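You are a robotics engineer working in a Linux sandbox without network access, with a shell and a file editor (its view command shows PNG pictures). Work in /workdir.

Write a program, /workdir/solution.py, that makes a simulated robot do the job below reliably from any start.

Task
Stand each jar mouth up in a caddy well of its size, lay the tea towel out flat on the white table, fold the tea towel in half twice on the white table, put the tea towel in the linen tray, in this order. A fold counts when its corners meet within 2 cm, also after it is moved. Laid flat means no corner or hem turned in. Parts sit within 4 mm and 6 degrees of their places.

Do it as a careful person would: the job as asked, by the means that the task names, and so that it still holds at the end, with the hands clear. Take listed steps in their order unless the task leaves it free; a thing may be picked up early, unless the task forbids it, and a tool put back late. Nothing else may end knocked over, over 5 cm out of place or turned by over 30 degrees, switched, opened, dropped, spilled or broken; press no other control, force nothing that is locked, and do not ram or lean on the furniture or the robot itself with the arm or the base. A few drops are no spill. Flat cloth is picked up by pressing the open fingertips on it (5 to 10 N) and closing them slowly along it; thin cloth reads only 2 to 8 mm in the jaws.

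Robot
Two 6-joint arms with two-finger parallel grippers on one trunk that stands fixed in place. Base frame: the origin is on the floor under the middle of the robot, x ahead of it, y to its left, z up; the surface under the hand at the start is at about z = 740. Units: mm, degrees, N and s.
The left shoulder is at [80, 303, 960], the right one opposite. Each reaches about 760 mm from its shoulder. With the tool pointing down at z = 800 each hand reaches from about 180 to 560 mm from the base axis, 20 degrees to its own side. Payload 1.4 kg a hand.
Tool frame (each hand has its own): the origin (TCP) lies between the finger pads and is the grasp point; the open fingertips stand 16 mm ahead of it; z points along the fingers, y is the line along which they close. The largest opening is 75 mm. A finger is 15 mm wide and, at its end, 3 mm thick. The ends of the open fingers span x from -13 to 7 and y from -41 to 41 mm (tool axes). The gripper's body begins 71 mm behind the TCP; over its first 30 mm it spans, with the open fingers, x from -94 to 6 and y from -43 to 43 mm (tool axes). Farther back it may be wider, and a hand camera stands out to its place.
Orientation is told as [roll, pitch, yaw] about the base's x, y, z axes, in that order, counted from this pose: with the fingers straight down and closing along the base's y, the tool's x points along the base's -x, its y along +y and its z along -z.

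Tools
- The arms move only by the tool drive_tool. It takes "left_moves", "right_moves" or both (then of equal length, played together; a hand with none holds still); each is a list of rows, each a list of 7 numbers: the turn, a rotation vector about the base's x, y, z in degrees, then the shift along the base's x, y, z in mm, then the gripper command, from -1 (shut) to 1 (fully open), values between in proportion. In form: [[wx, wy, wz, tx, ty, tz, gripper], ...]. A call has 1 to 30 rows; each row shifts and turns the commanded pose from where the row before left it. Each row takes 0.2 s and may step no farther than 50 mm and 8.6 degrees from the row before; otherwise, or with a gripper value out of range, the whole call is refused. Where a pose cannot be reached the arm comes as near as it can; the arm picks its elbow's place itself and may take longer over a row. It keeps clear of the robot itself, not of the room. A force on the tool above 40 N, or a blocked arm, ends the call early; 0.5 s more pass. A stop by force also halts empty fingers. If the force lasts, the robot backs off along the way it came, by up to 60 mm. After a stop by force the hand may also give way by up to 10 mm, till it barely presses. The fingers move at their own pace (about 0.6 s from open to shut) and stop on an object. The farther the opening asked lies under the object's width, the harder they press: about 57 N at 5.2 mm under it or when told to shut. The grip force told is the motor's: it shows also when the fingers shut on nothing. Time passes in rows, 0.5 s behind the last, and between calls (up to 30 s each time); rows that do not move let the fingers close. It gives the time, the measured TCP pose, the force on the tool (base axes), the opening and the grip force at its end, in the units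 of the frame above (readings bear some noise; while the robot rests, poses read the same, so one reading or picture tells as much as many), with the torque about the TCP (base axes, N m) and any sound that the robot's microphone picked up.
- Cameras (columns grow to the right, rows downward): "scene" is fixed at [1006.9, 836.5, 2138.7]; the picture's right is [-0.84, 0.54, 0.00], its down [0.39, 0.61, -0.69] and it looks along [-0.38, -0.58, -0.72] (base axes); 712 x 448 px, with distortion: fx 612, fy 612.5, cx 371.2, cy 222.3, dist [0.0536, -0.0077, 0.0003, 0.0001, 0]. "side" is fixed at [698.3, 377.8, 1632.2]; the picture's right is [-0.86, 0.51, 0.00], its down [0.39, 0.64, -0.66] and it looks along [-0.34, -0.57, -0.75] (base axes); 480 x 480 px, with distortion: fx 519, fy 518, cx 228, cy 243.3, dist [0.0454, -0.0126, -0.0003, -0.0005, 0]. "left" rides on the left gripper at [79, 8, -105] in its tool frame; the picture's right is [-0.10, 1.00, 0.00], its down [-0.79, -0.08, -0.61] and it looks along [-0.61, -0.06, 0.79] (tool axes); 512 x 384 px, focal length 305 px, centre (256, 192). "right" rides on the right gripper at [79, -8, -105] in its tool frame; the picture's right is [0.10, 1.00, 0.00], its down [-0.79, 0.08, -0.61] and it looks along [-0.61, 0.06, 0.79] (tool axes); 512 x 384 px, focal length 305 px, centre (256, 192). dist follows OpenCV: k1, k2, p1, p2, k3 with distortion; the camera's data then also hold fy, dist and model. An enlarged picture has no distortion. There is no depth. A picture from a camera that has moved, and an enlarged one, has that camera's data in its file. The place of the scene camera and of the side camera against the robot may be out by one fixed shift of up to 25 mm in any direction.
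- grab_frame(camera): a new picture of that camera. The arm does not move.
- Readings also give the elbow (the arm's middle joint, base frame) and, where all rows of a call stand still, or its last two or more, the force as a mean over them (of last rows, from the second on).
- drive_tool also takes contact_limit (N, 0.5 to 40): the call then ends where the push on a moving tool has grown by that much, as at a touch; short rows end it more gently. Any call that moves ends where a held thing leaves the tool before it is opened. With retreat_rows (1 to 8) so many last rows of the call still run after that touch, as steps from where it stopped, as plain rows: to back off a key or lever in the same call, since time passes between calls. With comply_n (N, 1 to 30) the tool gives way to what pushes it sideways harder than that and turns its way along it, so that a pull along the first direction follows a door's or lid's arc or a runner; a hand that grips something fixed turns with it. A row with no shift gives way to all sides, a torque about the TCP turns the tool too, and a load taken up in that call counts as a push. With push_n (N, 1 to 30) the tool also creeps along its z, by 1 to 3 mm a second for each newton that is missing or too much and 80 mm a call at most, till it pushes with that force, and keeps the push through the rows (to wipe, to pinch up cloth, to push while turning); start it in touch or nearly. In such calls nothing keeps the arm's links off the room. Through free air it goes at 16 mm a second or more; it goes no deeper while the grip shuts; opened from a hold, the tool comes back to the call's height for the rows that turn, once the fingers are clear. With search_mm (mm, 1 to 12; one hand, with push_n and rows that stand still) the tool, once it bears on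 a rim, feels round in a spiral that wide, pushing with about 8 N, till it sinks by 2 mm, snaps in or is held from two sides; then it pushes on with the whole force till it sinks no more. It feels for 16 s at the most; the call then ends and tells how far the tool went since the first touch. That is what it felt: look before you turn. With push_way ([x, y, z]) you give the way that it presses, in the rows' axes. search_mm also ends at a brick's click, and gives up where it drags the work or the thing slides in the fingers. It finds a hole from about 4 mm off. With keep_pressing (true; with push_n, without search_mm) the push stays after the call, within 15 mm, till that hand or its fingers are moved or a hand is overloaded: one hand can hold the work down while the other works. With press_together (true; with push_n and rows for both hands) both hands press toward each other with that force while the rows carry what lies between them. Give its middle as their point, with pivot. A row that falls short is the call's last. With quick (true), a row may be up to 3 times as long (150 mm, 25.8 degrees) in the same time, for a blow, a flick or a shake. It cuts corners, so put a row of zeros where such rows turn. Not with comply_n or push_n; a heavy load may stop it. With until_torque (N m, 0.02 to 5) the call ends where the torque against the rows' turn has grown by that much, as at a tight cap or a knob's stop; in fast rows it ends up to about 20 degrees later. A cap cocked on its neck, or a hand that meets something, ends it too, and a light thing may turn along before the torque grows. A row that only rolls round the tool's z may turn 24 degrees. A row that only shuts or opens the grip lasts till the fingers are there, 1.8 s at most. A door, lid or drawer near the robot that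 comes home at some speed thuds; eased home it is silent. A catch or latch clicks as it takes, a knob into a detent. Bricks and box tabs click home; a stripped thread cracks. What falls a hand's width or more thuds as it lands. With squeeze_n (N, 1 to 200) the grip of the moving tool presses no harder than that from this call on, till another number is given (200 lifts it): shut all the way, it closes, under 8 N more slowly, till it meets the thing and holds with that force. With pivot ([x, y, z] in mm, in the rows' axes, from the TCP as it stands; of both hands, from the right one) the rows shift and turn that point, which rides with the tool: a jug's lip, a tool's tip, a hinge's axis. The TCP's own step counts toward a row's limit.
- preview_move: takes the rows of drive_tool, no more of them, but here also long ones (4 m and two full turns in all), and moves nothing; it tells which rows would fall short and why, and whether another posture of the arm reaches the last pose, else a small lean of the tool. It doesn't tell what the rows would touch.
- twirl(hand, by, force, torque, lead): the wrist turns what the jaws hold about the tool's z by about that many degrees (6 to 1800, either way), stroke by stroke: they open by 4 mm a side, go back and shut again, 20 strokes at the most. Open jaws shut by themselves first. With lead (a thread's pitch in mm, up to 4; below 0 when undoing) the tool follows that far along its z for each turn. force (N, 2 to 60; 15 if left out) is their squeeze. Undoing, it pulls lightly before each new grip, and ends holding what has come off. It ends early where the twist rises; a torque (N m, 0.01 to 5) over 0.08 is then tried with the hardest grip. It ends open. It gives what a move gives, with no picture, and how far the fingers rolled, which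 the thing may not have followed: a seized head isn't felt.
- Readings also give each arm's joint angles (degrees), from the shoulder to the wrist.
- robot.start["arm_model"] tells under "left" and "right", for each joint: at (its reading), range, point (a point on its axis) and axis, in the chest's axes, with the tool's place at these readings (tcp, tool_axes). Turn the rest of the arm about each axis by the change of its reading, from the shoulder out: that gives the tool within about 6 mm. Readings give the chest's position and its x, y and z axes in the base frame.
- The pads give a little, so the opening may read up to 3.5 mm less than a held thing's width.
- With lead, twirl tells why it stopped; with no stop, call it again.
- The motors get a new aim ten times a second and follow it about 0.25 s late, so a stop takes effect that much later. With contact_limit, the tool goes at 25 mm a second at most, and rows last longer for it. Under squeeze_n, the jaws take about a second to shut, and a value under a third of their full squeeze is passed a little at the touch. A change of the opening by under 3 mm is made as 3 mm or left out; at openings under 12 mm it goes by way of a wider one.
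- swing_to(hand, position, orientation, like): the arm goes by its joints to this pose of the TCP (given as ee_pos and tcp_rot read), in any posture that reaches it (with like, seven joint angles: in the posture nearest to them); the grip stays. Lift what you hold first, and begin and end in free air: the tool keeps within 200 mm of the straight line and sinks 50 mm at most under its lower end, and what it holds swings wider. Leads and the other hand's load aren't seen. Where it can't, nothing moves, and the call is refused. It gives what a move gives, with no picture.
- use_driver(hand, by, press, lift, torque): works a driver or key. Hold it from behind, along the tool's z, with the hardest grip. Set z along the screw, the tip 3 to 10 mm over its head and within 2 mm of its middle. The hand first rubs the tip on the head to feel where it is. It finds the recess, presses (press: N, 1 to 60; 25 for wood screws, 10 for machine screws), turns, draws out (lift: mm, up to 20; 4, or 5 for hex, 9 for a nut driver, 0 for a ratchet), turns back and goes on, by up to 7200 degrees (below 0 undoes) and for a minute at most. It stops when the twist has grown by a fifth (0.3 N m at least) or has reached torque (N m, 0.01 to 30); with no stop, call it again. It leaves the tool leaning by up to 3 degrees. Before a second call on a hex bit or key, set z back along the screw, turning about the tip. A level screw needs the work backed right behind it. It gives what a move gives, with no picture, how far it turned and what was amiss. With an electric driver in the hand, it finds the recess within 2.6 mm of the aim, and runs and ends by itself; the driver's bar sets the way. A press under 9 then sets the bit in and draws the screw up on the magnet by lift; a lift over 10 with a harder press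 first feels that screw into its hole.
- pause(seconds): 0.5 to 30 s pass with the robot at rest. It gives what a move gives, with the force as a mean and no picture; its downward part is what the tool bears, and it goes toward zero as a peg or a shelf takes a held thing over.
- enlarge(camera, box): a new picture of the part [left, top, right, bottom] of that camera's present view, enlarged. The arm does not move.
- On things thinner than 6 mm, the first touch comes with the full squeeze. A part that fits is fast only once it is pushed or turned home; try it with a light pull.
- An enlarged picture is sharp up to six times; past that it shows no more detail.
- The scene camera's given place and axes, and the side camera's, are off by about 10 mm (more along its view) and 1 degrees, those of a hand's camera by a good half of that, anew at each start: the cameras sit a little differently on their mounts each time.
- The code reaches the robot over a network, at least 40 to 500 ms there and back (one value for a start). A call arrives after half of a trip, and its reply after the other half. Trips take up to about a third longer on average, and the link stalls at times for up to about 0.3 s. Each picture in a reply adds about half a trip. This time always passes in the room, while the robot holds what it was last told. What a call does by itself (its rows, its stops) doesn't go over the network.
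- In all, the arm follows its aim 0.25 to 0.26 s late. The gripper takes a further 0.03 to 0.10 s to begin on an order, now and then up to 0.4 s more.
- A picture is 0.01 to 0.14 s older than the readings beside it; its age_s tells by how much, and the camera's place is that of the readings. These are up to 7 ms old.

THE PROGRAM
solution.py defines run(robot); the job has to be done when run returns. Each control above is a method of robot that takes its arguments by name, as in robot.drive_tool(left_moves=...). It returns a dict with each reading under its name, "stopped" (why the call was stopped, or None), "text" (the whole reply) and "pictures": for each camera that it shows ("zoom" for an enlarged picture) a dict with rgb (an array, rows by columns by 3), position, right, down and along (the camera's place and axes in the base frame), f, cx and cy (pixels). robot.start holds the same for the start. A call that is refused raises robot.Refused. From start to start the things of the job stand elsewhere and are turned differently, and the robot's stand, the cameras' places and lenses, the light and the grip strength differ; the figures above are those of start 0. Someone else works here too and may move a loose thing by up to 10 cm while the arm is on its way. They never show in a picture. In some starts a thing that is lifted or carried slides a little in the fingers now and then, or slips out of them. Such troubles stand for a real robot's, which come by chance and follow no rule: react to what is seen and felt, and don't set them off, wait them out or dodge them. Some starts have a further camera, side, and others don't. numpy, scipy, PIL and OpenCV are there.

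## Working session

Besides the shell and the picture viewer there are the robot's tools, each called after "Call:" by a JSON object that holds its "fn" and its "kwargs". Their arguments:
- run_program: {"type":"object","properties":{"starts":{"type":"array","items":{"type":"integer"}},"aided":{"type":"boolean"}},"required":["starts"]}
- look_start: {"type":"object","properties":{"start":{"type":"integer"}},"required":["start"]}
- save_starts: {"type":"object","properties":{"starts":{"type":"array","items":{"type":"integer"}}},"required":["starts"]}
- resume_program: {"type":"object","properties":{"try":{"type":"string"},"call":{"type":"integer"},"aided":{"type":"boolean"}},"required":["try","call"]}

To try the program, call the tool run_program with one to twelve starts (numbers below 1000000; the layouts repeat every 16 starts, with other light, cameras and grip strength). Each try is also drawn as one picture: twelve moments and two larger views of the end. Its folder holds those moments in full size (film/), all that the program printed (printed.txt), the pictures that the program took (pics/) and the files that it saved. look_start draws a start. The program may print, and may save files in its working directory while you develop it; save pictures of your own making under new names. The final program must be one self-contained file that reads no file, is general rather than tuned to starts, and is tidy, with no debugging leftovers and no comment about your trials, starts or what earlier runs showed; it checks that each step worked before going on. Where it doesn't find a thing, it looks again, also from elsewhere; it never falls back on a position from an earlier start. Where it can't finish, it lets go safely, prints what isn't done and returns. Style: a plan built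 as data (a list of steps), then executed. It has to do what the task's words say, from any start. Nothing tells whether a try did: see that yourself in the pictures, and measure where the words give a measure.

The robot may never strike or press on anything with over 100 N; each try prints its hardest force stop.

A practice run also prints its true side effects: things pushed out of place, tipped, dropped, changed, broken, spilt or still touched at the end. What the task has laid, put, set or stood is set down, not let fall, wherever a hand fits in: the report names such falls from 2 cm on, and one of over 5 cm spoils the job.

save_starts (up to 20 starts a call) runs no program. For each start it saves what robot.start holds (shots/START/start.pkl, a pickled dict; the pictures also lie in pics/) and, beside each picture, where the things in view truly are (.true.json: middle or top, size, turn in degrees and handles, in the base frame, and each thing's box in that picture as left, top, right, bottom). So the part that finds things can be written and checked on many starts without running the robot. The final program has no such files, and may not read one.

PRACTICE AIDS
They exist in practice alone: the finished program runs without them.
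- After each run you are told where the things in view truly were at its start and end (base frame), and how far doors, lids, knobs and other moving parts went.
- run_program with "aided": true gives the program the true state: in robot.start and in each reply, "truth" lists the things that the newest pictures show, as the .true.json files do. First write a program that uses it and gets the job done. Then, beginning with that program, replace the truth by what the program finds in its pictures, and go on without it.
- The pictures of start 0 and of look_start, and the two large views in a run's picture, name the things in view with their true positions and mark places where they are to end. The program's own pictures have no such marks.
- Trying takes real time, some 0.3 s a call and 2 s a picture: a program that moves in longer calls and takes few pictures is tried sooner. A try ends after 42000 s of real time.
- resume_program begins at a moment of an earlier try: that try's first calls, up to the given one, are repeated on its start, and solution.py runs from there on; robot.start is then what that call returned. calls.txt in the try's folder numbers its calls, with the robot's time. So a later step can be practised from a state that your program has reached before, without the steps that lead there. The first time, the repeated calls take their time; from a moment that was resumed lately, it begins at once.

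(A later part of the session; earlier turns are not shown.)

View /workdir/view/a.png

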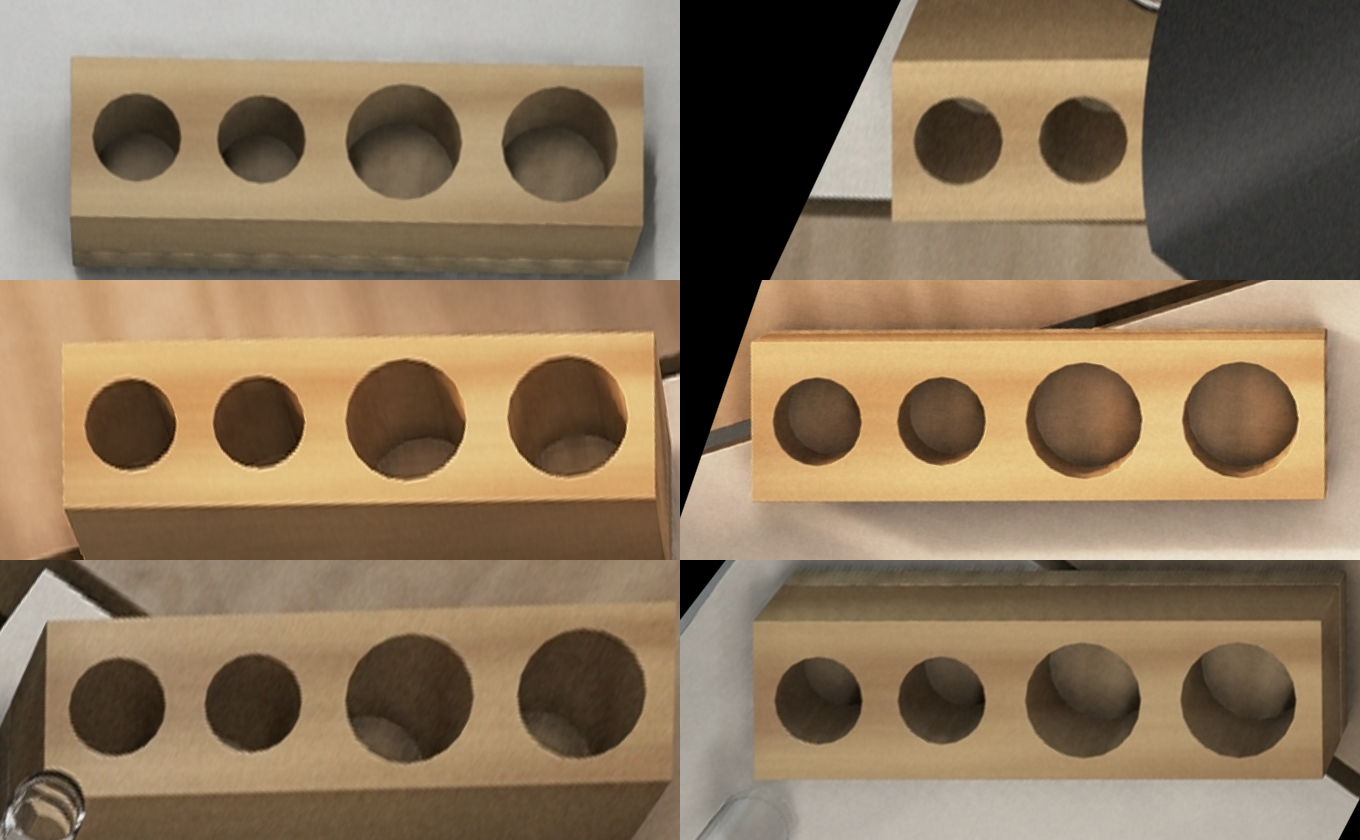

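```bash
cd /workdir
cat > dev/t2.py <<'E'
from vis0 import *
from mont import mont
import itertools,sys
WY=[-110,-48,23,101];WR=[22,22,29,29]
def rect(c,A,a,b,st):
    X=[];N=[]
    for s in(1,-1):
        for t in np.arange(-b+4,b-3,st): X.append([s*a,t,0]);N.append([s,0,0])
        for t in np.arange(-a+4,a-3,st): X.append([t,s*b,0]);N.append([0,s,0])
    return np.array(X)@A.T+c,np.array(N)@A.T
def fit(cam,obs,x0=np.zeros(6),w=1):
    p0,R0=cam.p0,cam.R0
    def f(x):
        cam.p=p0+x[:3]; cam.R=rot(np.radians(x[3:]))@R0
        return np.r_[np.concatenate([((cam.proj(X)-u)*n).sum(1) for X,u,n in obs]),w*x/[30,30,30,10,10,10]]
    s=least_squares(f,x0,loss='soft_l1' if w>1 else 'cauchy',f_scale=.5); f(s.x); return s
res=[];ims=[]
for d in sys.argv[1:]:
    L=pickle.load(open(d+'/log.pkl','rb'))
    tr=L[0][2]['truth']
    cad=[t for t in tr if 'caddy' in t['name']][0]; A=rz(np.radians(cad['yaw'])); c0=np.r_[cad['centre'][:2],774]
    tb=[t for t in tr if 'table' in t['name']][0]
    for n,k,r in L:
        if 'time' in r: last=r
        if n!='grab_frame' or k['camera'] not in BASE: continue
        h=k['camera']; cam=Cam(r['pictures'][h]); cam.p0,cam.R0=cam.p,cam.R; W=wells(cam)
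        W=[w for w in W if np.linalg.norm(w[1]-c0)<170]
        if len(W)<2 or len(W)>4: continue
        W.sort(key=lambda w:((w[1]-c0)@A)[1])
        idx=min(itertools.combinations(range(4),len(W)),key=lambda I:sum((((w[1]-c0)@A)[1]-WY[i])**2/900+(w[2]-WR[i])**2/4 for w,i in zip(W,I)))
        X=np.array([c0+A[:,1]*WY[i] for i in idx]); u=cam.proj([w[1] for w in W])
        s=fit(cam,[(X,u,np.array([[1,0]])),(X,u,np.array([[0,1]]))],w=3)
        g=cv2.GaussianBlur(cam.rgb.astype(np.float32),(0,0),.8)
        dark=cv2.dilate(((g.max(2)<110)&(g[...,0]-g[...,2]<22)).astype(np.uint8),np.ones((7,7))); dark[:140]=0
        for rng in(8,6,6,4,3,2,2):
            obs=[]; an=np.arange(0,6.28,.2); D=np.c_[np.cos(an),np.sin(an),0*an]
            M=[(c0+A[:,1]*y+D*r_,D,g[...,0],1,1) for y,r_ in zip(WY,WR)]
            M.append((*rect(c0,A,40,143,6),g[...,0]-.5*g[...,2],-1,1))
            X,N=rect(np.array(tb['top']),np.eye(3),280,455,15); m=N[:,1]<.5; M.append((X[m],N[m],g[...,0],-1,2))
            M.append((X[~m],N[~m],g[...,2],-1,2))
            for X,N,img,pol,kk in M:
                u,n_,st=edges(cam,img,X,N,rng*kk,pol); ok=(st>4)&((X-cam.p)@cam.R[:,2]>50)
                ui=np.clip(u,0,[511,383]).astype(int)
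                if kk==1: ok&=dark[ui[:,1],ui[:,0]]==0
                else: ok&=(ui[:,1]<140)|((abs(ui[:,0]-256)<65)&(ui[:,1]<300))|((abs(ui[:,0]-256)-110>(ui[:,1]-140)))
                obs.append((X[ok],u[ok],n_[ok]))
            s=fit(cam,obs,s.x)
        sd=np.sqrt(np.diag(np.linalg.inv(s.jac.T@s.jac)))*.5
        p,R=pose(last,h); dR=cam.R@cam.R0.T; tip=cam.p+dR@(p-cam.p0)-p
        print(d[-7:],h[0],np.degrees(joints(last,h)).round(0),'dcam',(s.x[:3]@R).round(1),'rot(tool)',(s.x[3:]@R).round(1),'tip',tip.round(1),'sd%.1f'%sd[:3].max(),'med%.2f'%np.median(abs(s.fun)),len(s.fun))
        res.append(dict(run=d,h=h,q=ik(h,p,R),p=cam.p,R=cam.R,p0=cam.p0,R0=cam.R0,obs=obs,med=np.median(abs(s.fun)),H=s.jac.T@s.jac,cmd=k['cmd'][h]))
        im=cam.rgb[...,::-1].copy()
        for X,u,n_ in obs:
            for a in cam.proj(X): cv2.circle(im,tuple(a.round().astype(int).tolist()),1,(0,0,255),-1)
        ims.append(im)
pickle.dump(res,open('pnp.pkl','wb'))
mont(ims[::4][:12],4,'/workdir/view/a.png',300)
E
cd dev && python3 t2.py ../runs/003_start{2,8,10}
```

```text
_start2 l [ 23.   2. 119.  60.   7. -58.] dcam [ 0.3 -4.1 -9.6] rot(tool) [ 0.5  1.2 -3.6] tip [-0.6 -1.   8.3] sd1.5 med0.16 246
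_start2 l [ 67.  38.  96.  81.  35. -59.] dcam [  2.  -11.6 -10.8] rot(tool) [-0.   2.  -3.5] tip [5.3 7.6 7.3] sd2.6 med0.21 156
_start2 l [ 34.  -6. 106.  69.  19. -44.] dcam [ -0.7 -11.5 -10.5] rot(tool) [-0.2  1.7 -3.8] tip [ 2.1 -1.9  9.9] sd2.0 med0.22 250
_start2 l [-24.  -9. 114.  68. -21.  54.] dcam [ 7.1  4.5 -3.6] rot(tool) [ 2.8 -0.2 -3. ] tip [0.4 5.6 6.3] sd1.6 med0.23 269
_start2 l [ 42.   0. 125.  51.  38. -91.] dcam [ -3.3 -11.9 -13.9] rot(tool) [-1.   2.6 -4.3] tip [-0.8  6.5  9.1] sd3.5 med0.16 175
_start2 l [ -6.  -4. 127.  35.  -5. -78.] dcam [-1.  -7.9 -6.7] rot(tool) [-1.3  1.1 -3.9] tip [-1.9 -1.1  4.7] sd1.1 med0.24 178
_start2 l [26. 24. 86. 76. 21. 55.] dcam [ 0.5  3.7 -7.7] rot(tool) [ 2.1 -0.2 -3.3] tip [1.7 6.5 6.4] sd0.5 med0.23 194
_start2 l [ 12. -23. 112.  70.   3. -76.] dcam [  1.8 -12.3  -7.8] rot(tool) [-1.2  1.  -3.8] tip [ 2.1 -3.7  7.6] sd1.8 med0.22 264
_start2 l [  6.  35.  74.  82. -10.  48.] dcam [ 9.3  4.3 -0.3] rot(tool) [ 2.4 -1.5 -3.4] tip [-0.7  7.2  4.1] sd1.2 med0.13 214
_start2 l [ 45.  11. 103.  71.  36. -21.] dcam [ 0.3 -9.7 -9. ] rot(tool) [ 0.8  1.1 -3.7] tip [1.4 0.4 9.8] sd1.6 med0.23 245
_start2 l [ -9.  36.  70.  80.  -6. -89.] dcam [ -3.4 -13.6  -6.8] rot(tool) [-1.4  1.4 -4. ] tip [ 6.1 -0.7  4.2] sd1.3 med0.23 138
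_start2 l [  6.  -0. 115.  64. -10.  72.] dcam [11.2 -3.7  1.5] rot(tool) [ 1.4 -2.3 -3.4] tip [-4.1  5.1  2.8] sd1.5 med0.15 163
_start8 l [ 41.  11. 104.  68.  19.   0.] dcam [ -4.4 -18.    1.9] rot(tool) [ 2.5  1.6 -8. ] tip [ 9.8 -8.1  0.2] sd2.7 med0.27 242
_start8 l [ -3. -28. 120.  68.  -5.  85.] dcam [ 7.5 -6.8 12.3] rot(tool) [ 3.9 -1.7 -7.4] tip [-0.1  4.  -9.6] sd1.3 med0.32 239
_start8 l [ 38.  -6. 119.  53.  32. -44.] dcam [ -0.4 -16.6   4.2] rot(tool) [ 1.   1.9 -8. ] tip [ 9.  -5.6 -0.9] sd2.2 med0.27 256
_start8 l [ -9.  -0. 102.  74. -25.  48.] dcam [ -1.3 -16.7  10. ] rot(tool) [ 2.1  0.9 -6.9] tip [ -7.1  -1.3 -13.8] sd4.7 med0.23 251
_start8 l [-22.  35.  82.  77. -26. -24.] dcam [-4.  -5.7  8.7] rot(tool) [ 1.1  2.4 -7. ] tip [-0.4  7.2 -9.5] sd1.4 med0.25 220
_start8 l [-32.  30.  90.  68. -35.  66.] dcam [  6.1 -10.7  18.7] rot(tool) [ 3.4 -0.4 -6.4] tip [ -3.3  15.1 -12.7] sd1.2 med0.26 236
_start8 l [-18. -10. 142.  18. -28.  81.] dcam [ 12.  -11.   21.7] rot(tool) [ 3.9 -2.3 -6.7] tip [  3.   13.2 -16.1] sd1.7 med0.28 243
_start8 l [ 29.  -9. 111.  72.  30. -80.] dcam [ -1.9 -13.9   4. ] rot(tool) [-0.   2.  -7.7] tip [ 5.7 -2.8 -4.3] sd2.8 med0.27 254
_start8 l [ -9. -11. 128.  54. -15.  53.] dcam [ 9.6 -5.2 13.5] rot(tool) [ 4.5 -1.  -7.4] tip [ -3.6   7.2 -10.9] sd3.5 med0.22 199
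_start8 l [ 16.   1. 110.  59.  17. -66.] dcam [ -4.1 -13.6   2.6] rot(tool) [-0.1  2.1 -7.7] tip [ 4.5 -1.4 -4.3] sd1.5 med0.25 216
_start8 l [-29.  35.  92.  71. -36.  86.] dcam [  8.3 -13.8  20.1] rot(tool) [ 2.8 -1.8 -6.8] tip [-4.4 17.7 -8.1] sd0.9 med0.25 247
_start8 l [-20.   6. 112.  54. -24.  48.] dcam [ -0.2 -15.3  12.7] rot(tool) [ 1.9  1.2 -6.2] tip [ -5.8   2.5 -16.4] sd1.9 med0.20 201
_start8 l [ -1.   9.  99.  75. -10.  80.] dcam [  2.1 -13.8  12.2] rot(tool) [ 2.1 -1.4 -7.4] tip [ -7.3  -0.2 -10. ] sd2.8 med0.33 247
_start8 l [ -1.  19.  93.  61. -10. -91.] dcam [ -8.1 -15.5   6.3] rot(tool) [-2.   1.4 -7.3] tip [ 3.   6.7 -6.8] sd0.9 med0.26 242
_start8 l [ -3.  19.  92.  76. -19. -12.] dcam [-2.8 -8.4  6.4] rot(tool) [ 1.8  2.  -7.4] tip [-0.8  1.2 -9. ] sd1.5 med0.27 208
_start8 l [  6.  15.  92.  74.  -4. -12.] dcam [ -1.4 -11.3   5.1] rot(tool) [ 1.6  2.  -7.3] tip [-0.3 -4.2 -8. ] sd1.7 med0.27 227
_start8 l [ 24.  -4. 120.  46.   8. -33.] dcam [ -2.8 -14.6   4.7] rot(tool) [ 0.7  2.5 -7.6] tip [ 6.5 -4.5 -6.1] sd1.0 med0.28 247
_start8 l [ 25. -10. 107.  70.  10.  97.] dcam [ 2.5 -6.  11.8] rot(tool) [ 3.1 -2.2 -7.6] tip [ 2.1 -2.9 -7.9] sd0.8 med0.31 243
_start8 r [ 49.  15.  91.  38. -18.  82.] dcam [-9.9  2.  -3.4] rot(tool) [-0.2 -0.2 -0.4] tip [10.  -4.3  3. ] sd2.3 med0.29 234
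_start8 r [ 80.  11. 104.  27.  34. -91.] dcam [-11.2   1.7  -4.2] rot(tool) [0.7 0.9 0.1] tip [-9.1  3.1 -2.5] sd3.1 med0.19 253
_start8 r [ 59.  32.  63.  50.  14. -92.] dcam [-11.8   1.5  -4.9] rot(tool) [0.7 1.  0. ] tip [-9.4  4.6  0.6] sd2.9 med0.21 255
start10 l [ 21. -17. 123.  55.  -2. -72.] dcam [ 3.6 10.5  5.3] rot(tool) [-2.8 -0.6  6.9] tip [-4.3 -3.  -7. ] sd1.6 med0.17 211
start10 l [ 63.  -6. 122.  64.  32. -78.] dcam [ 1.  13.7 12.3] rot(tool) [-3.3 -0.3  5.5] tip [ -0.7 -13.6 -11. ] sd1.7 med0.17 257
start10 l [ 11.  12. 106.  69.  -1. -83.] dcam [2.6 8.7 3.7] rot(tool) [-2.2 -1.6  6.9] tip [-3.4 -1.3 -1.6] sd1.4 med0.13 149
start10 l [ 25. -13. 128.  56.  -0. -71.] dcam [5.5 9.8 5.2] rot(tool) [-3.  -1.   7.1] tip [-4.3 -5.1 -5.4] sd1.3 med0.15 214
start10 l [ 20.  -9. 116.  60.  -0.  65.] dcam [-8.5 11.3 -0. ] rot(tool) [1.9 2.3 6.5] tip [ 1.7 -2.4 -2.5] sd1.1 med0.19 232
start10 l [-12.  18. 109.  67. -36.  81.] dcam [ -7.9  22.1 -11.2] rot(tool) [1.  2.8 7.7] tip [10.3 -6.2  3.8] sd1.8 med0.15 151
start10 l [  4.  26.  90.  79. -17.  -1.] dcam [-11.7   5.8  -9.4] rot(tool) [-2.3  2.1  7.8] tip [ 7.5 -1.6  3.9] sd2.9 med0.15 196
start10 l [  0.   2. 106.  78. -19.  47.] dcam [-10.9  14.   -6.6] rot(tool) [-0.   2.7  7.3] tip [ 6.2 -1.2  2. ] sd2.5 med0.15 188
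start10 l [ 28. -26. 130.  51.  10. -92.] dcam [ 4.3 14.5 10.2] rot(tool) [-2.6 -1.5  6.5] tip [ -3.   -6.5 -11.6] sd1.8 med0.16 259
start10 l [ 27.   3.  93.  84.  19. -70.] dcam [11.4  2.7 14.3] rot(tool) [-4.1 -2.3  6. ] tip [  0.7 -11.4  -8.7] sd2.1 med0.17 201
start10 l [ -5.   5.  89.  80.  -8. -70.] dcam [2.5 4.3 7.5] rot(tool) [-3.6 -1.4  7.3] tip [-0.4 -0.  -6.3] sd1.3 med0.21 238
start10 l [-47.   6. 120.  77. -35.  96.] dcam [ 2.9 20.1 -8.2] rot(tool) [1.8 2.8 7.5] tip [10.9 -4.8  5.3] sd2.3 med0.17 164
start10 l [ 3. 30. 82. 77. -6. 40.] dcam [-15.   10.7  -6.7] rot(tool) [-0.1  3.4  7. ] tip [ 6.8 -3.3  0.8] sd1.7 med0.16 226
start10 l [ 39.   9. 124.  49.  34. -64.] dcam [ 4.5  7.9 12.6] rot(tool) [-3.6 -0.4  5.5] tip [ -1.8 -11.6  -9.6] sd2.6 med0.13 134
start10 l [-28.  24.  93.  83. -25.  38.] dcam [-11.4  19.5 -11.4] rot(tool) [-0.9  3.4  7.5] tip [12.3 -2.9  4.9] sd2.1 med0.14 198
start10 l [  8. -20. 117.  73. -10.  79.] dcam [-9.4 14.7 -1.2] rot(tool) [1.8 2.  7.3] tip [ 2.9 -2.9 -1.2] sd1.7 med0.16 238
start10 l [ -5.  23.  76.  83. -26.  66.] dcam [-23.8  23.4 -10.3] rot(tool) [1.6 4.4 8.3] tip [ 13.3 -10.8   0.2] sd1.8 med0.20 205
start10 l [ -4.  -8. 112.  79. -25.  83.] dcam [-7.6 17.5 -5.4] rot(tool) [1.2 2.4 7.5] tip [ 5.2 -2.1  1.7] sd2.9 med0.14 226
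start10 l [ -5.  30.  85.  81. -22.  40.] dcam [-14.7  15.  -11.8] rot(tool) [-0.7  3.4  7.6] tip [10.5 -3.2  3.8] sd2.1 med0.15 183
start10 r [ 47.  37.  57.  63. -28.  39.] dcam [ 3.7 -0.5  9.9] rot(tool) [-2.3 -2.4 -0. ] tip [-0.8  6.5 -2.7] sd2.6 med0.27 274
```

View /workdir/view/a.png

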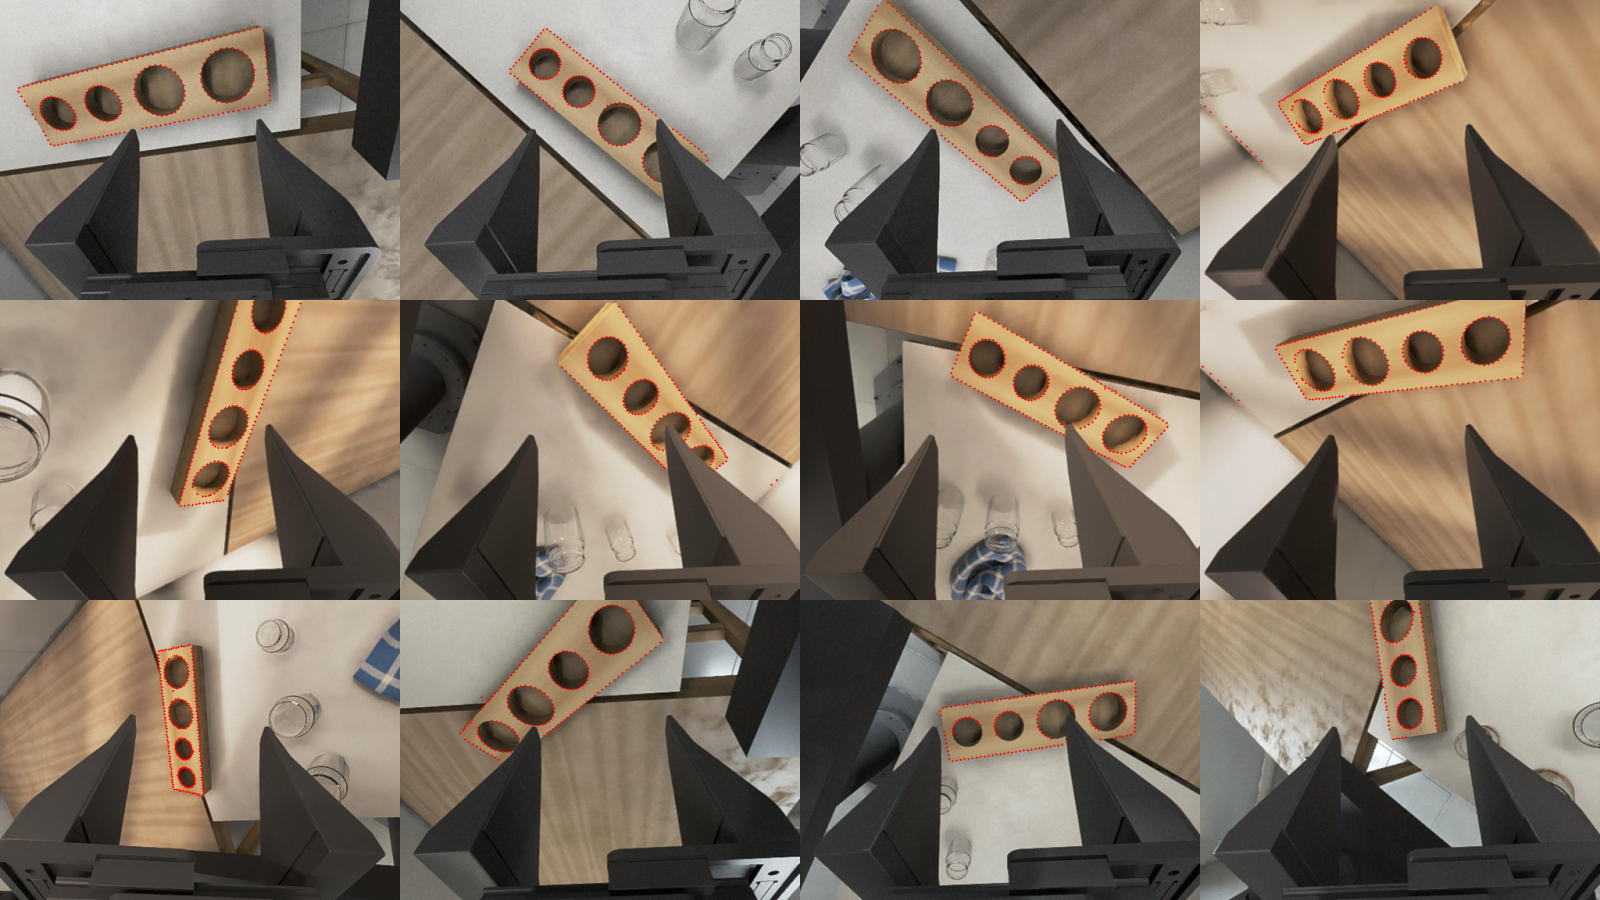

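```bash
cd /workdir && cat > dev/t3.py <<'E'
from vis0 import *
res=pickle.load(open('pnp.pkl','rb'))
def grav(h,q):
    P,A,p,R=chain(h,q); pts=[(P[1]+P[2])/2,(P[2]+P[3])/2,(P[3]+P[4])/2,P[4]+R[:,2]*70]; m=[1.5,1.0,.8,.8]; first=[1,2,3,5]
    return np.array([sum(np.cross(x-P[j],[0,0,-9.81e-3*mm])@A[j] for x,mm,f in zip(pts,m,first) if j<=f) for j in range(6)])
blocks={'off':np.ones(6)*3,'mt':np.ones(3)*6,'mr':np.ones(3)*1,'cad':np.array([.3,.3,.3]),'f':np.array([2.]),'c':np.ones(2)*3,'k1':np.array([3.]),'comp':np.ones(6)*.3,'back':np.ones(6)*.3,'base':np.array([3,3,3,.5,.5]),'len':np.ones(3)*2}
for run in sorted({r['run'] for r in res}):
  D=[r for r in res if r['run']==run and r['h']=='left']; h='left'
  for d in D:
    d['g']=grav(h,d['q']); d['s']=np.tanh((ik(h,*d['cmd'])-d['q'])/.002); p,R=fk(h,d['q']); d['mp']=R.T@(d['p0']-p); d['mR']=R.T@d['R0']
  mp=np.mean([d['mp'] for d in D],0); mR=Rotation.from_matrix([d['mR'] for d in D]).mean().as_matrix()
  print(run,mp,np.std([d['mp'] for d in D],0),np.degrees(rotvec(mR)))
  for d in D: d['q']=ik(h,d['p0']-d['R0']@mR.T@mp,d['R0']@mR.T)
  for use in (['off','mt','mr','cad'],['f'],['f','c','k1'],['f','comp'],['f','back'],['f','base'],['f','comp','back','base','c','k1']):
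    use=list(dict.fromkeys(['off','mt','mr','cad']+use))
    def unpack(x):
        P={k:np.zeros(len(v)) for k,v in blocks.items()}; i=0
        for k in use: P[k]=x[i:i+len(blocks[k])]*blocks[k]; i+=len(blocks[k])
        return P
    def f(x,show=False):
        P=unpack(x); out=[];E=[]
        for d in D:
            p,R=fk(h,d['q']+np.radians(P['off']+P['comp']*d['g']+P['back']*d['s']))
            B=rot(np.radians([*P['base'][3:],0])); p=BASE[h]+P['base'][:3]+B@(p-BASE[h]); R=B@R
            cp=p+R@(mp+P['mt']); cR=R@rot(np.radians(P['mr']))@mR
            for i,(X,u,n) in enumerate(d['obs']):
                if i<5: X=(X-c0)@rz(np.radians(P['cad'][2])).T+c0+[*P['cad'][:2],0]
                e=(X-cp)@cR; e=e[:,:2]/e[:,2:]; e=e*(1+P['k1']/100*(e*e).sum(1,keepdims=True))
                out.append(((e*304.7*(1+P['f']/100)+[255.5,191.5]+P['c']-u)*n).sum(1))
        return np.r_[np.concatenate(out),x]
    c0=np.concatenate([d['obs'][4][0] for d in D]).mean(0)
    s=least_squares(f,np.zeros(sum(len(blocks[k]) for k in use)),loss='soft_l1',f_scale=1)
    print('  med %.2f rms %.2f'%(np.median(abs(s.fun)),s.fun.std()),{k:v.round(2).tolist() for k,v in unpack(s.x).items() if k in use and k!='cad'})
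E
cd dev && python3 t3.py
```

```text
../runs/003_start10 [  79.29    7.85 -104.8 ] [0.9  0.52 0.41] [-28.44 -31.37  91.74]
  med 0.54 rms 1.16 {'off': [-2.07, 0.68, 0.01, 2.35, -2.77, 5.52], 'mt': [-3.01, 0.07, -0.62], 'mr': [0.22, 0.2, 0.29]}
  med 0.54 rms 1.14 {'off': [-2.05, 0.66, 0.14, 2.25, -2.76, 5.54], 'mt': [-4.97, -0.14, 2.55], 'mr': [0.23, 0.09, 0.3], 'f': [-1.46]}
  med 0.52 rms 1.13 {'off': [-2.02, 0.75, 0.05, 2.31, -2.75, 5.58], 'mt': [-5.42, 0.2, 4.01], 'mr': [0.26, -0.37, 0.28], 'f': [-1.74], 'c': [0.48, 2.0], 'k1': [-1.44]}
  med 0.43 rms 0.99 {'off': [-2.03, 0.16, 1.3, 2.55, -2.65, 5.38], 'mt': [-4.16, -0.42, 4.09], 'mr': [0.23, 0.1, 0.32], 'f': [-1.04], 'comp': [-0.0, -0.0, -0.25, 0.87, 0.58, 0.0]}
  med 0.40 rms 0.89 {'off': [-2.2, 0.85, -0.09, 2.31, -2.83, 5.42], 'mt': [-4.91, -0.31, 2.73], 'mr': [0.24, 0.05, 0.31], 'f': [-1.57], 'back': [-0.2, -0.05, -0.06, -0.12, -0.07, -0.08]}
  med 0.49 rms 0.92 {'off': [-2.17, 0.85, -0.39, 2.88, -2.69, 5.49], 'mt': [-4.19, -0.26, -0.06], 'mr': [0.19, 0.18, 0.31], 'f': [-0.64], 'base': [1.41, 1.2, -7.47, 0.02, -0.97]}
  med 0.28 rms 0.58 {'off': [-2.29, 0.31, 0.12, 2.34, -2.77, 5.42], 'mt': [-4.01, -0.13, 1.48], 'mr': [0.27, 0.74, 0.3], 'f': [-0.4], 'c': [-0.2, -2.87], 'k1': [0.79], 'comp': [-0.0, 0.05, 0.0, 0.58, 0.67, -0.0], 'back': [-0.2, -0.04, -0.05, -0.09, -0.08, -0.06], 'base': [4.63, 1.86, -1.35, -0.25, -0.61]}
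../runs/003_start2 [  79.6     7.6  -104.73] [0.67 0.33 0.36] [-28.45 -31.33  91.63]
  med 0.68 rms 1.13 {'off': [0.68, 0.11, 0.16, 0.85, 1.3, -3.11], 'mt': [1.75, 4.44, -7.63], 'mr': [0.6, 0.21, -0.5]}
  med 0.67 rms 1.13 {'off': [0.69, 0.07, 0.15, 0.86, 1.32, -3.13], 'mt': [2.52, 4.56, -8.77], 'mr': [0.6, 0.25, -0.5], 'f': [0.52]}
  med 0.65 rms 1.12 {'off': [0.41, 0.13, 0.08, 0.9, 1.3, -3.26], 'mt': [2.89, 5.36, -7.84], 'mr': [0.35, 0.65, -0.54], 'f': [0.12], 'c': [1.99, -3.26], 'k1': [1.69]}
  med 0.55 rms 1.00 {'off': [0.89, -0.54, 1.72, 0.79, 1.19, -2.98], 'mt': [3.05, 5.09, -9.26], 'mr': [0.76, 0.23, -0.51], 'f': [0.8], 'comp': [0.0, 0.06, -0.27, 0.81, -0.08, 0.0]}
  med 0.28 rms 0.68 {'off': [0.42, -0.33, 0.89, 0.3, 1.4, -2.76], 'mt': [4.21, 3.26, -8.35], 'mr': [0.39, -0.13, -0.42], 'f': [0.32], 'back': [-0.19, -0.06, -0.29, -0.4, -0.08, -0.05]}
  med 0.55 rms 1.23 {'off': [0.2, 2.13, -0.48, 0.89, 1.31, -3.25], 'mt': [1.25, 4.0, -8.38], 'mr': [0.58, 0.11, -0.49], 'f': [-0.28], 'base': [-12.01, 2.52, -6.1, 0.78, -1.89]}
  med 0.25 rms 0.70 {'off': [-0.1, 0.53, 0.24, 0.02, 1.34, -2.82], 'mt': [2.89, 3.1, -4.08], 'mr': [0.35, 0.29, -0.42], 'f': [-0.57], 'c': [0.12, -3.02], 'k1': [0.38], 'comp': [0.0, -0.01, 0.1, 0.12, 0.25, -0.0], 'back': [-0.18, -0.05, -0.22, -0.32, -0.07, -0.05], 'base': [-4.82, 6.64, 2.49, 0.04, -0.41]}
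../runs/003_start8 [  78.96    8.05 -104.69] [0.67 0.85 0.31] [-28.46 -31.43  91.83]
  med 0.67 rms 1.31 {'off': [1.93, -0.83, 1.4, 1.59, 2.3, -6.43], 'mt': [0.4, 0.44, 5.48], 'mr': [0.35, -0.18, -0.35]}
  med 0.66 rms 1.31 {'off': [1.92, -0.78, 1.38, 1.62, 2.3, -6.41], 'mt': [-0.42, 0.37, 6.76], 'mr': [0.36, -0.23, -0.35], 'f': [-0.62]}
  med 0.65 rms 1.28 {'off': [1.91, -0.88, 1.54, 1.54, 2.3, -6.53], 'mt': [-1.45, 1.27, 7.87], 'mr': [0.15, -0.63, -0.41], 'f': [-0.76], 'c': [2.49, 2.08], 'k1': [-1.6]}
  med 0.46 rms 1.11 {'off': [2.02, -2.9, 0.82, 2.12, 2.3, -6.44], 'mt': [-3.18, -0.25, 10.88], 'mr': [0.29, 0.32, -0.31], 'f': [-0.43], 'comp': [-0.0, 0.13, 0.13, 1.16, 1.62, 0.0]}
  med 0.41 rms 1.01 {'off': [1.93, -0.15, 0.53, 1.93, 2.27, -6.61], 'mt': [0.38, 0.58, 7.26], 'mr': [0.36, -0.34, -0.36], 'f': [-0.4], 'back': [-0.21, -0.1, -0.01, -0.09, -0.03, -0.03]}
  med 0.60 rms 1.09 {'off': [0.51, -1.02, 1.05, 2.24, 2.43, -6.42], 'mt': [-0.64, -0.24, 4.8], 'mr': [0.2, -0.12, -0.3], 'f': [-0.45], 'base': [3.82, 8.29, -6.46, 0.35, -0.32]}
  med 0.32 rms 0.69 {'off': [0.71, -0.07, -0.6, 1.84, 2.27, -6.6], 'mt': [-2.13, -0.25, 10.74], 'mr': [0.34, -0.02, -0.31], 'f': [-0.38], 'c': [-0.47, 0.69], 'k1': [-0.23], 'comp': [0.0, 0.05, 0.22, 0.8, 1.5, 0.0], 'back': [-0.17, -0.09, -0.04, -0.07, -0.02, -0.03], 'base': [2.18, 5.77, 1.5, 0.62, -0.84]}
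```

```bash
cd /workdir
python3 - <<'E'
import re
s=open('dev/xbot.py').read()
s=s.replace("""        n=int(np.ceil(n*(1.4 if joint else 1))); rows={}""","""            if joint:
                a,b=ik(h,p0,R0),ik(h,p,R); w=[fk(h,a+(b-a)*i/20) for i in range(21)]
                n=max(n,*[20*max(np.linalg.norm(y[0]-x[0])/step,np.degrees(np.linalg.norm(rotvec(y[1]@x[1].T)))/turn) for x,y in zip(w,w[1:])])
        n=int(np.ceil(n)); rows={}""")
s=s.replace("import numpy as np,time,pickle,os","import numpy as np,time,pickle,os,sys")
s=s.replace("s.robot=robot;","sys.stdout=open('out.txt','w'); s.off={h:np.zeros(6) for h in BASE}; s.robot=robot;")
s=s.replace("    def shift(s,d","""    def go(s,goal,**k):
        return s.move({h:fk(h,ik(h,np.array(p,float),R)-s.off[h]) for h,(p,R) in goal.items()},**k)
    def true(s,h): return fk(h,ik(h,*pose(s.r,h))+s.off[h])
    def shift(s,d""")
open('dev/xbot.py','w').write(s)
E
cat > solution.py <<'E'
import sys; sys.path.insert(0,'/workdir/dev')
from xbot import *
OFF={10:[-2.07,0.68,0.01,2.35,-2.77,5.52],2:[0.68,0.11,0.16,0.85,1.3,-3.11],8:[1.93,-0.83,1.4,1.59,2.3,-6.43]}
def cloth(b):
    h='left'; b.off[h]=np.radians(OFF[startno()])
    c=b.corners(); print(c)
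    ctr=np.array(b.thing('towel')[0]['centre'])
    d=ctr-c[3]; d[2]=0; d/=np.linalg.norm(d); p=c[3]+d*18
    for lean in range(0,60,5):
        R=ori(h,p,lean)
        if ik(h,np.r_[p[:2],760]-R[:,2]*16,R) is not None and ik(h,np.r_[p[:2],880]-R[:,2]*16,R) is not None: break
    R=ori(h,p,lean+5); print(lean)
    tip=lambda z:(np.r_[p[:2],z]-R[:,2]*16,R)
    b.move({'right':fk('right',np.radians([0,-10,110,70,0,0]))},joint=True)
    b.go({h:tip(880)},joint=True,grip={h:0.3}); b.pic(h)
    b.go({h:tip(770)}); b.pic(h)
    for z in(755,748,743,738,733,728,723): b.go({h:tip(z)}); P,Q=b.true(h); print('   tip',P+Q[:,2]*16)
    b.pic(h); b.zoom('scene',p,120)
    b.jaws({h:-1}); b.pic(h); b.zoom('scene',p,120)
    b.go({h:tip(880)},step=20); b.pic(h); b.pic('side')
    P=np.array([520,-50,1220.])
    b.go({h:(P,ori(h,P,65))},joint=True,step=25); b.pic(h); b.pic('scene'); b.pic('side'); print(b.corners())
    b.move({'right':fk('right',np.radians([30,-50,130,30,0,0]))},joint=True); b.pic('right'); print(b.corners())
    b.move({'right':fk('right',np.radians([30,-50,110,50,0,0]))},joint=True); b.pic('right'); print(b.corners())
def run(robot):
    b=Bot(robot)
    try: cloth(b)
    finally: b.save()
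E
```

```text
(no output)
```

Call:
{"fn": "run_program", "kwargs": {"starts": [2,8,10], "aided": true}}

```text
start 2: the program crashed; ended at 32 s after 20 calls; force stops 0; side effects: wj towel is still touched; picture: runs/004_start2/film.png
truly, at the start (base frame, mm): jar caddy middle [388.0, 342.0, 757.0], turned 92.0 degrees; small washed jar middle [615.0, 170.0, 773.0], turned -111.0 degrees; small washed jar middle [284.0, 156.0, 773.0], turned 18.0 degrees; large washed jar middle [714.0, 223.0, 787.0], turned -6.0 degrees; large washed jar middle [373.0, 167.0, 787.0], turned 144.0 degrees; tea towel middle [504.0, -32.0, 761.0], its own corners [[509.0, 8.0, 741.0], [428.0, -138.0, 760.0], [465.0, -54.0, 798.0], [590.0, 75.0, 741.0]], 24% lying open; white table top [492.0, -35.0, 740.0], turned 90.0 degrees; tray top [392.0, -355.0, 744.0], turned -90.0 degrees; linen tray middle [392.0, -355.0, 752.0], turned -90.0 degrees
truly, at the end (base frame, mm): jar caddy middle [388.0, 342.0, 757.0], turned 92.0 degrees; small washed jar middle [615.0, 170.0, 773.0], turned -111.0 degrees; small washed jar middle [284.0, 156.0, 773.0], turned 18.0 degrees; large washed jar middle [714.0, 223.0, 787.0], turned -6.0 degrees; large washed jar middle [373.0, 167.0, 787.0], turned 144.0 degrees; tea towel middle [523.0, -6.0, 781.0], its own corners [[524.0, 5.0, 741.0], [455.0, -141.0, 763.0], [554.0, -74.0, 747.0], [603.0, 79.0, 820.0]], 24% lying open; white table top [492.0, -35.0, 740.0], turned 90.0 degrees; tray top [392.0, -355.0, 744.0], turned -90.0 degrees; linen tray middle [392.0, -355.0, 752.0], turned -90.0 degrees
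Traceback (most recent call last):
  File "solution.py", line 27, in run
    try: cloth(b)
         ~~~~~^^^
  File "solution.py", line 22, in cloth
    b.go({h:(P,ori(h,P,65))},joint=True,step=25); b.pic(h); b.pic('scene'); b.pic('side'); print(b.corners())
    ~~~~^^^^^^^^^^^^^^^^^^^^^^^^^^^^^^^^^^^^^^^^
  File "/workdir/dev/xbot.py", line 44, in go
    return s.move({h:fk(h,ik(h,np.array(p,float),R)-s.off[h]) for h,(p,R) in goal.items()},**k)
                          ~~~~~~~~~~~~~~~~~~~~~~~~~^~~~~~~~~
TypeError: unsupported operand type(s) for -: 'NoneType' and 'float'

start 8: the program crashed; ended at 25 s after 20 calls; force stops 0; side effects: wj towel is still touched; picture: runs/004_start8/film.png
truly, at the start (base frame, mm): jar caddy middle [425.0, 351.0, 757.0], turned -107.0 degrees; small washed jar middle [497.0, 137.0, 773.0], turned -172.0 degrees; small washed jar middle [636.0, 160.0, 773.0], turned 138.0 degrees; large washed jar middle [287.0, 123.0, 787.0], turned -147.0 degrees; large washed jar middle [386.0, 136.0, 787.0], turned 37.0 degrees; tea towel middle [384.0, -96.0, 760.0], its own corners [[383.0, -91.0, 741.0], [334.0, -211.0, 765.0], [375.0, -130.0, 787.0], [427.0, 15.0, 743.0]], 25% lying open; white table top [492.0, -85.0, 740.0], turned 90.0 degrees; tray top [392.0, -405.0, 744.0], turned -90.0 degrees; linen tray middle [392.0, -405.0, 752.0], turned -90.0 degrees
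truly, at the end (base frame, mm): jar caddy middle [425.0, 351.0, 757.0], turned -107.0 degrees; small washed jar middle [497.0, 137.0, 773.0], turned -172.0 degrees; small washed jar middle [636.0, 160.0, 773.0], turned 138.0 degrees; large washed jar middle [287.0, 123.0, 787.0], turned -147.0 degrees; large washed jar middle [386.0, 136.0, 787.0], turned 37.0 degrees; tea towel middle [401.0, -72.0, 782.0], its own corners [[403.0, -83.0, 747.0], [357.0, -172.0, 781.0], [493.0, -111.0, 741.0], [457.0, 65.0, 774.0]], 28% lying open; white table top [492.0, -85.0, 740.0], turned 90.0 degrees; tray top [392.0, -405.0, 744.0], turned -90.0 degrees; linen tray middle [392.0, -405.0, 752.0], turned -90.0 degrees
Traceback (most recent call last):
  File "solution.py", line 27, in run
    try: cloth(b)
         ~~~~~^^^
  File "solution.py", line 22, in cloth
    b.go({h:(P,ori(h,P,65))},joint=True,step=25); b.pic(h); b.pic('scene'); b.pic('side'); print(b.corners())
    ~~~~^^^^^^^^^^^^^^^^^^^^^^^^^^^^^^^^^^^^^^^^
  File "/workdir/dev/xbot.py", line 44, in go
    return s.move({h:fk(h,ik(h,np.array(p,float),R)-s.off[h]) for h,(p,R) in goal.items()},**k)
                          ~~~~~~~~~~~~~~~~~~~~~~~~~^~~~~~~~~
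TypeError: unsupported operand type(s) for -: 'NoneType' and 'float'

start 10: the program crashed; ended at 19 s after 20 calls; force stops 0; side effects: wj towel is still touched; picture: runs/004_start10/film.png
truly, at the start (base frame, mm): jar caddy middle [369.0, 406.0, 757.0], turned -54.0 degrees; small washed jar middle [363.0, 144.0, 773.0], turned 136.0 degrees; small washed jar middle [292.0, 236.0, 773.0], turned -9.0 degrees; large washed jar middle [615.0, 221.0, 787.0], turned -83.0 degrees; large washed jar middle [274.0, 146.0, 787.0], turned -16.0 degrees; tea towel middle [481.0, -52.0, 760.0], its own corners [[504.0, -45.0, 741.0], [428.0, -164.0, 746.0], [460.0, -77.0, 789.0], [547.0, 46.0, 742.0]], 22% lying open; white table top [492.0, -35.0, 740.0], turned 90.0 degrees; tray top [392.0, -355.0, 744.0], turned -90.0 degrees; linen tray middle [392.0, -355.0, 752.0], turned -90.0 degrees
truly, at the end (base frame, mm): jar caddy middle [369.0, 406.0, 757.0], turned -54.0 degrees; small washed jar middle [363.0, 144.0, 773.0], turned 136.0 degrees; small washed jar middle [292.0, 236.0, 773.0], turned -9.0 degrees; large washed jar middle [615.0, 221.0, 787.0], turned -83.0 degrees; large washed jar middle [274.0, 146.0, 787.0], turned -16.0 degrees; tea towel middle [500.0, -38.0, 778.0], its own corners [[513.0, -40.0, 741.0], [437.0, -161.0, 761.0], [576.0, -72.0, 762.0], [573.0, 59.0, 779.0]], 24% lying open; white table top [492.0, -35.0, 740.0], turned 90.0 degrees; tray top [392.0, -355.0, 744.0], turned -90.0 degrees; linen tray middle [392.0, -355.0, 752.0], turned -90.0 degrees
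Traceback (most recent call last):
  File "solution.py", line 27, in run
    try: cloth(b)
         ~~~~~^^^
  File "solution.py", line 22, in cloth
    b.go({h:(P,ori(h,P,65))},joint=True,step=25); b.pic(h); b.pic('scene'); b.pic('side'); print(b.corners())
    ~~~~^^^^^^^^^^^^^^^^^^^^^^^^^^^^^^^^^^^^^^^^
  File "/workdir/dev/xbot.py", line 44, in go
    return s.move({h:fk(h,ik(h,np.array(p,float),R)-s.off[h]) for h,(p,R) in goal.items()},**k)
                          ~~~~~~~~~~~~~~~~~~~~~~~~~^~~~~~~~~
TypeError: unsupported operand type(s) for -: 'NoneType' and 'float'
```

```bash
cd /workdir; cat runs/004_start8/out.txt; tail -4 runs/004_start2/out.txt; tail -3 runs/004_start10/out.txt; cd runs; python3 /workdir/dev/mont.py 4 300 $(for s in 2 8 10; do ls 004_start$s/pics/*.png | grep -v 000_ | sed -n '3p;5p;6p;7p'; done)
```

```text
[[ 383.  -91.  741.]
 [ 334. -211.  765.]
 [ 375. -130.  787.]
 [ 427.   15.  743.]]
5
t2/5 right [ 284.3 -300.   992.1] -> [283.3, -301.8, 993.6] [2.2, 0.7, 1.4] 75.0 0.0
t5/10 left [424.7 -11.2 895.9] -> [418.9, -7.9, 898.2] [-2.8, 3.3, -1.0] 49.0 0.1
t6/15 left [425.1 -11.6 785.5] -> [426.9, -12.5, 793.6] [1.3, -1.3, 1.3] 49.0 0.0
t8/24 left [425.1 -11.6 770.4] -> [428.9, -14.5, 782.0] [0.2, -0.2, 0.8] 49.0 0.0
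   tip [424.6  -4.8 766.4]
t9/31 left [425.1 -11.6 763.4] -> [429.1, -15.0, 776.5] [0.3, 0.1, 1.3] 49.0 0.0
   tip [424.8  -5.4 760.9]
t10/38 left [425.1 -11.6 758.4] -> [429.0, -15.5, 771.9] [-0.5, 0.2, 1.0] 49.0 0.2
   tip [424.8  -5.9 756.4]
t11/45 left [425.1 -11.6 753.3] -> [429.2, -15.9, 767.0] [0.5, 0.5, 1.3] 49.0 0.0
   tip [425.   -6.2 751.5]
t12/53 left [425.1 -11.6 748.3] -> [428.9, -16.2, 763.7] [-0.8, 0.5, 2.9] 49.0 0.1
   tip [424.7  -6.5 748.2]
t13/64 left [425.1 -11.6 743.3] -> [428.7, -16.4, 763.4] [-1.3, 1.1, 5.6] 49.0 0.1
   tip [424.5  -6.7 747.9]
t14/73 left [425.1 -11.6 738.2] -> [429.2, -16.3, 762.9] [-0.4, 1.1, 6.1] 49.0 0.0
   tip [425.   -6.6 747.4]
jaws t22 left [430.8, -18.5, 763.0] [-0.8, 1.2, 8.1] 3.4 16.7 None
t25/178 left [424.7 -11.2 895.9] -> [422.6, -8.4, 877.9] [-1.6, 0.7, -2.4] 3.4 16.0
t18/77 left [575.6  61.8 740.1] -> [580.8, 54.1, 761.6] [-0.7, -0.3, 2.1] 49.0 0.1
   tip [584.4  53.  744.6]
jaws t26 left [585.1, 52.4, 761.9] [-2.4, 0.0, 4.0] 3.4 13.3 None
t30/172 left [575.   62.  897.2] -> [572.3, 59.5, 877.9] [-0.8, -0.2, -0.9] 3.4 13.0
   tip [543.8  29.8 740.6]
jaws t16 left [552.6, 33.0, 764.3] [0.0, 0.1, 2.6] 1.8 58.8 None
t19/84 left [543.9  35.9 904. ] -> [542.3, 38.9, 884.7] [-1.4, 1.2, -1.3] 1.8 59.2
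```

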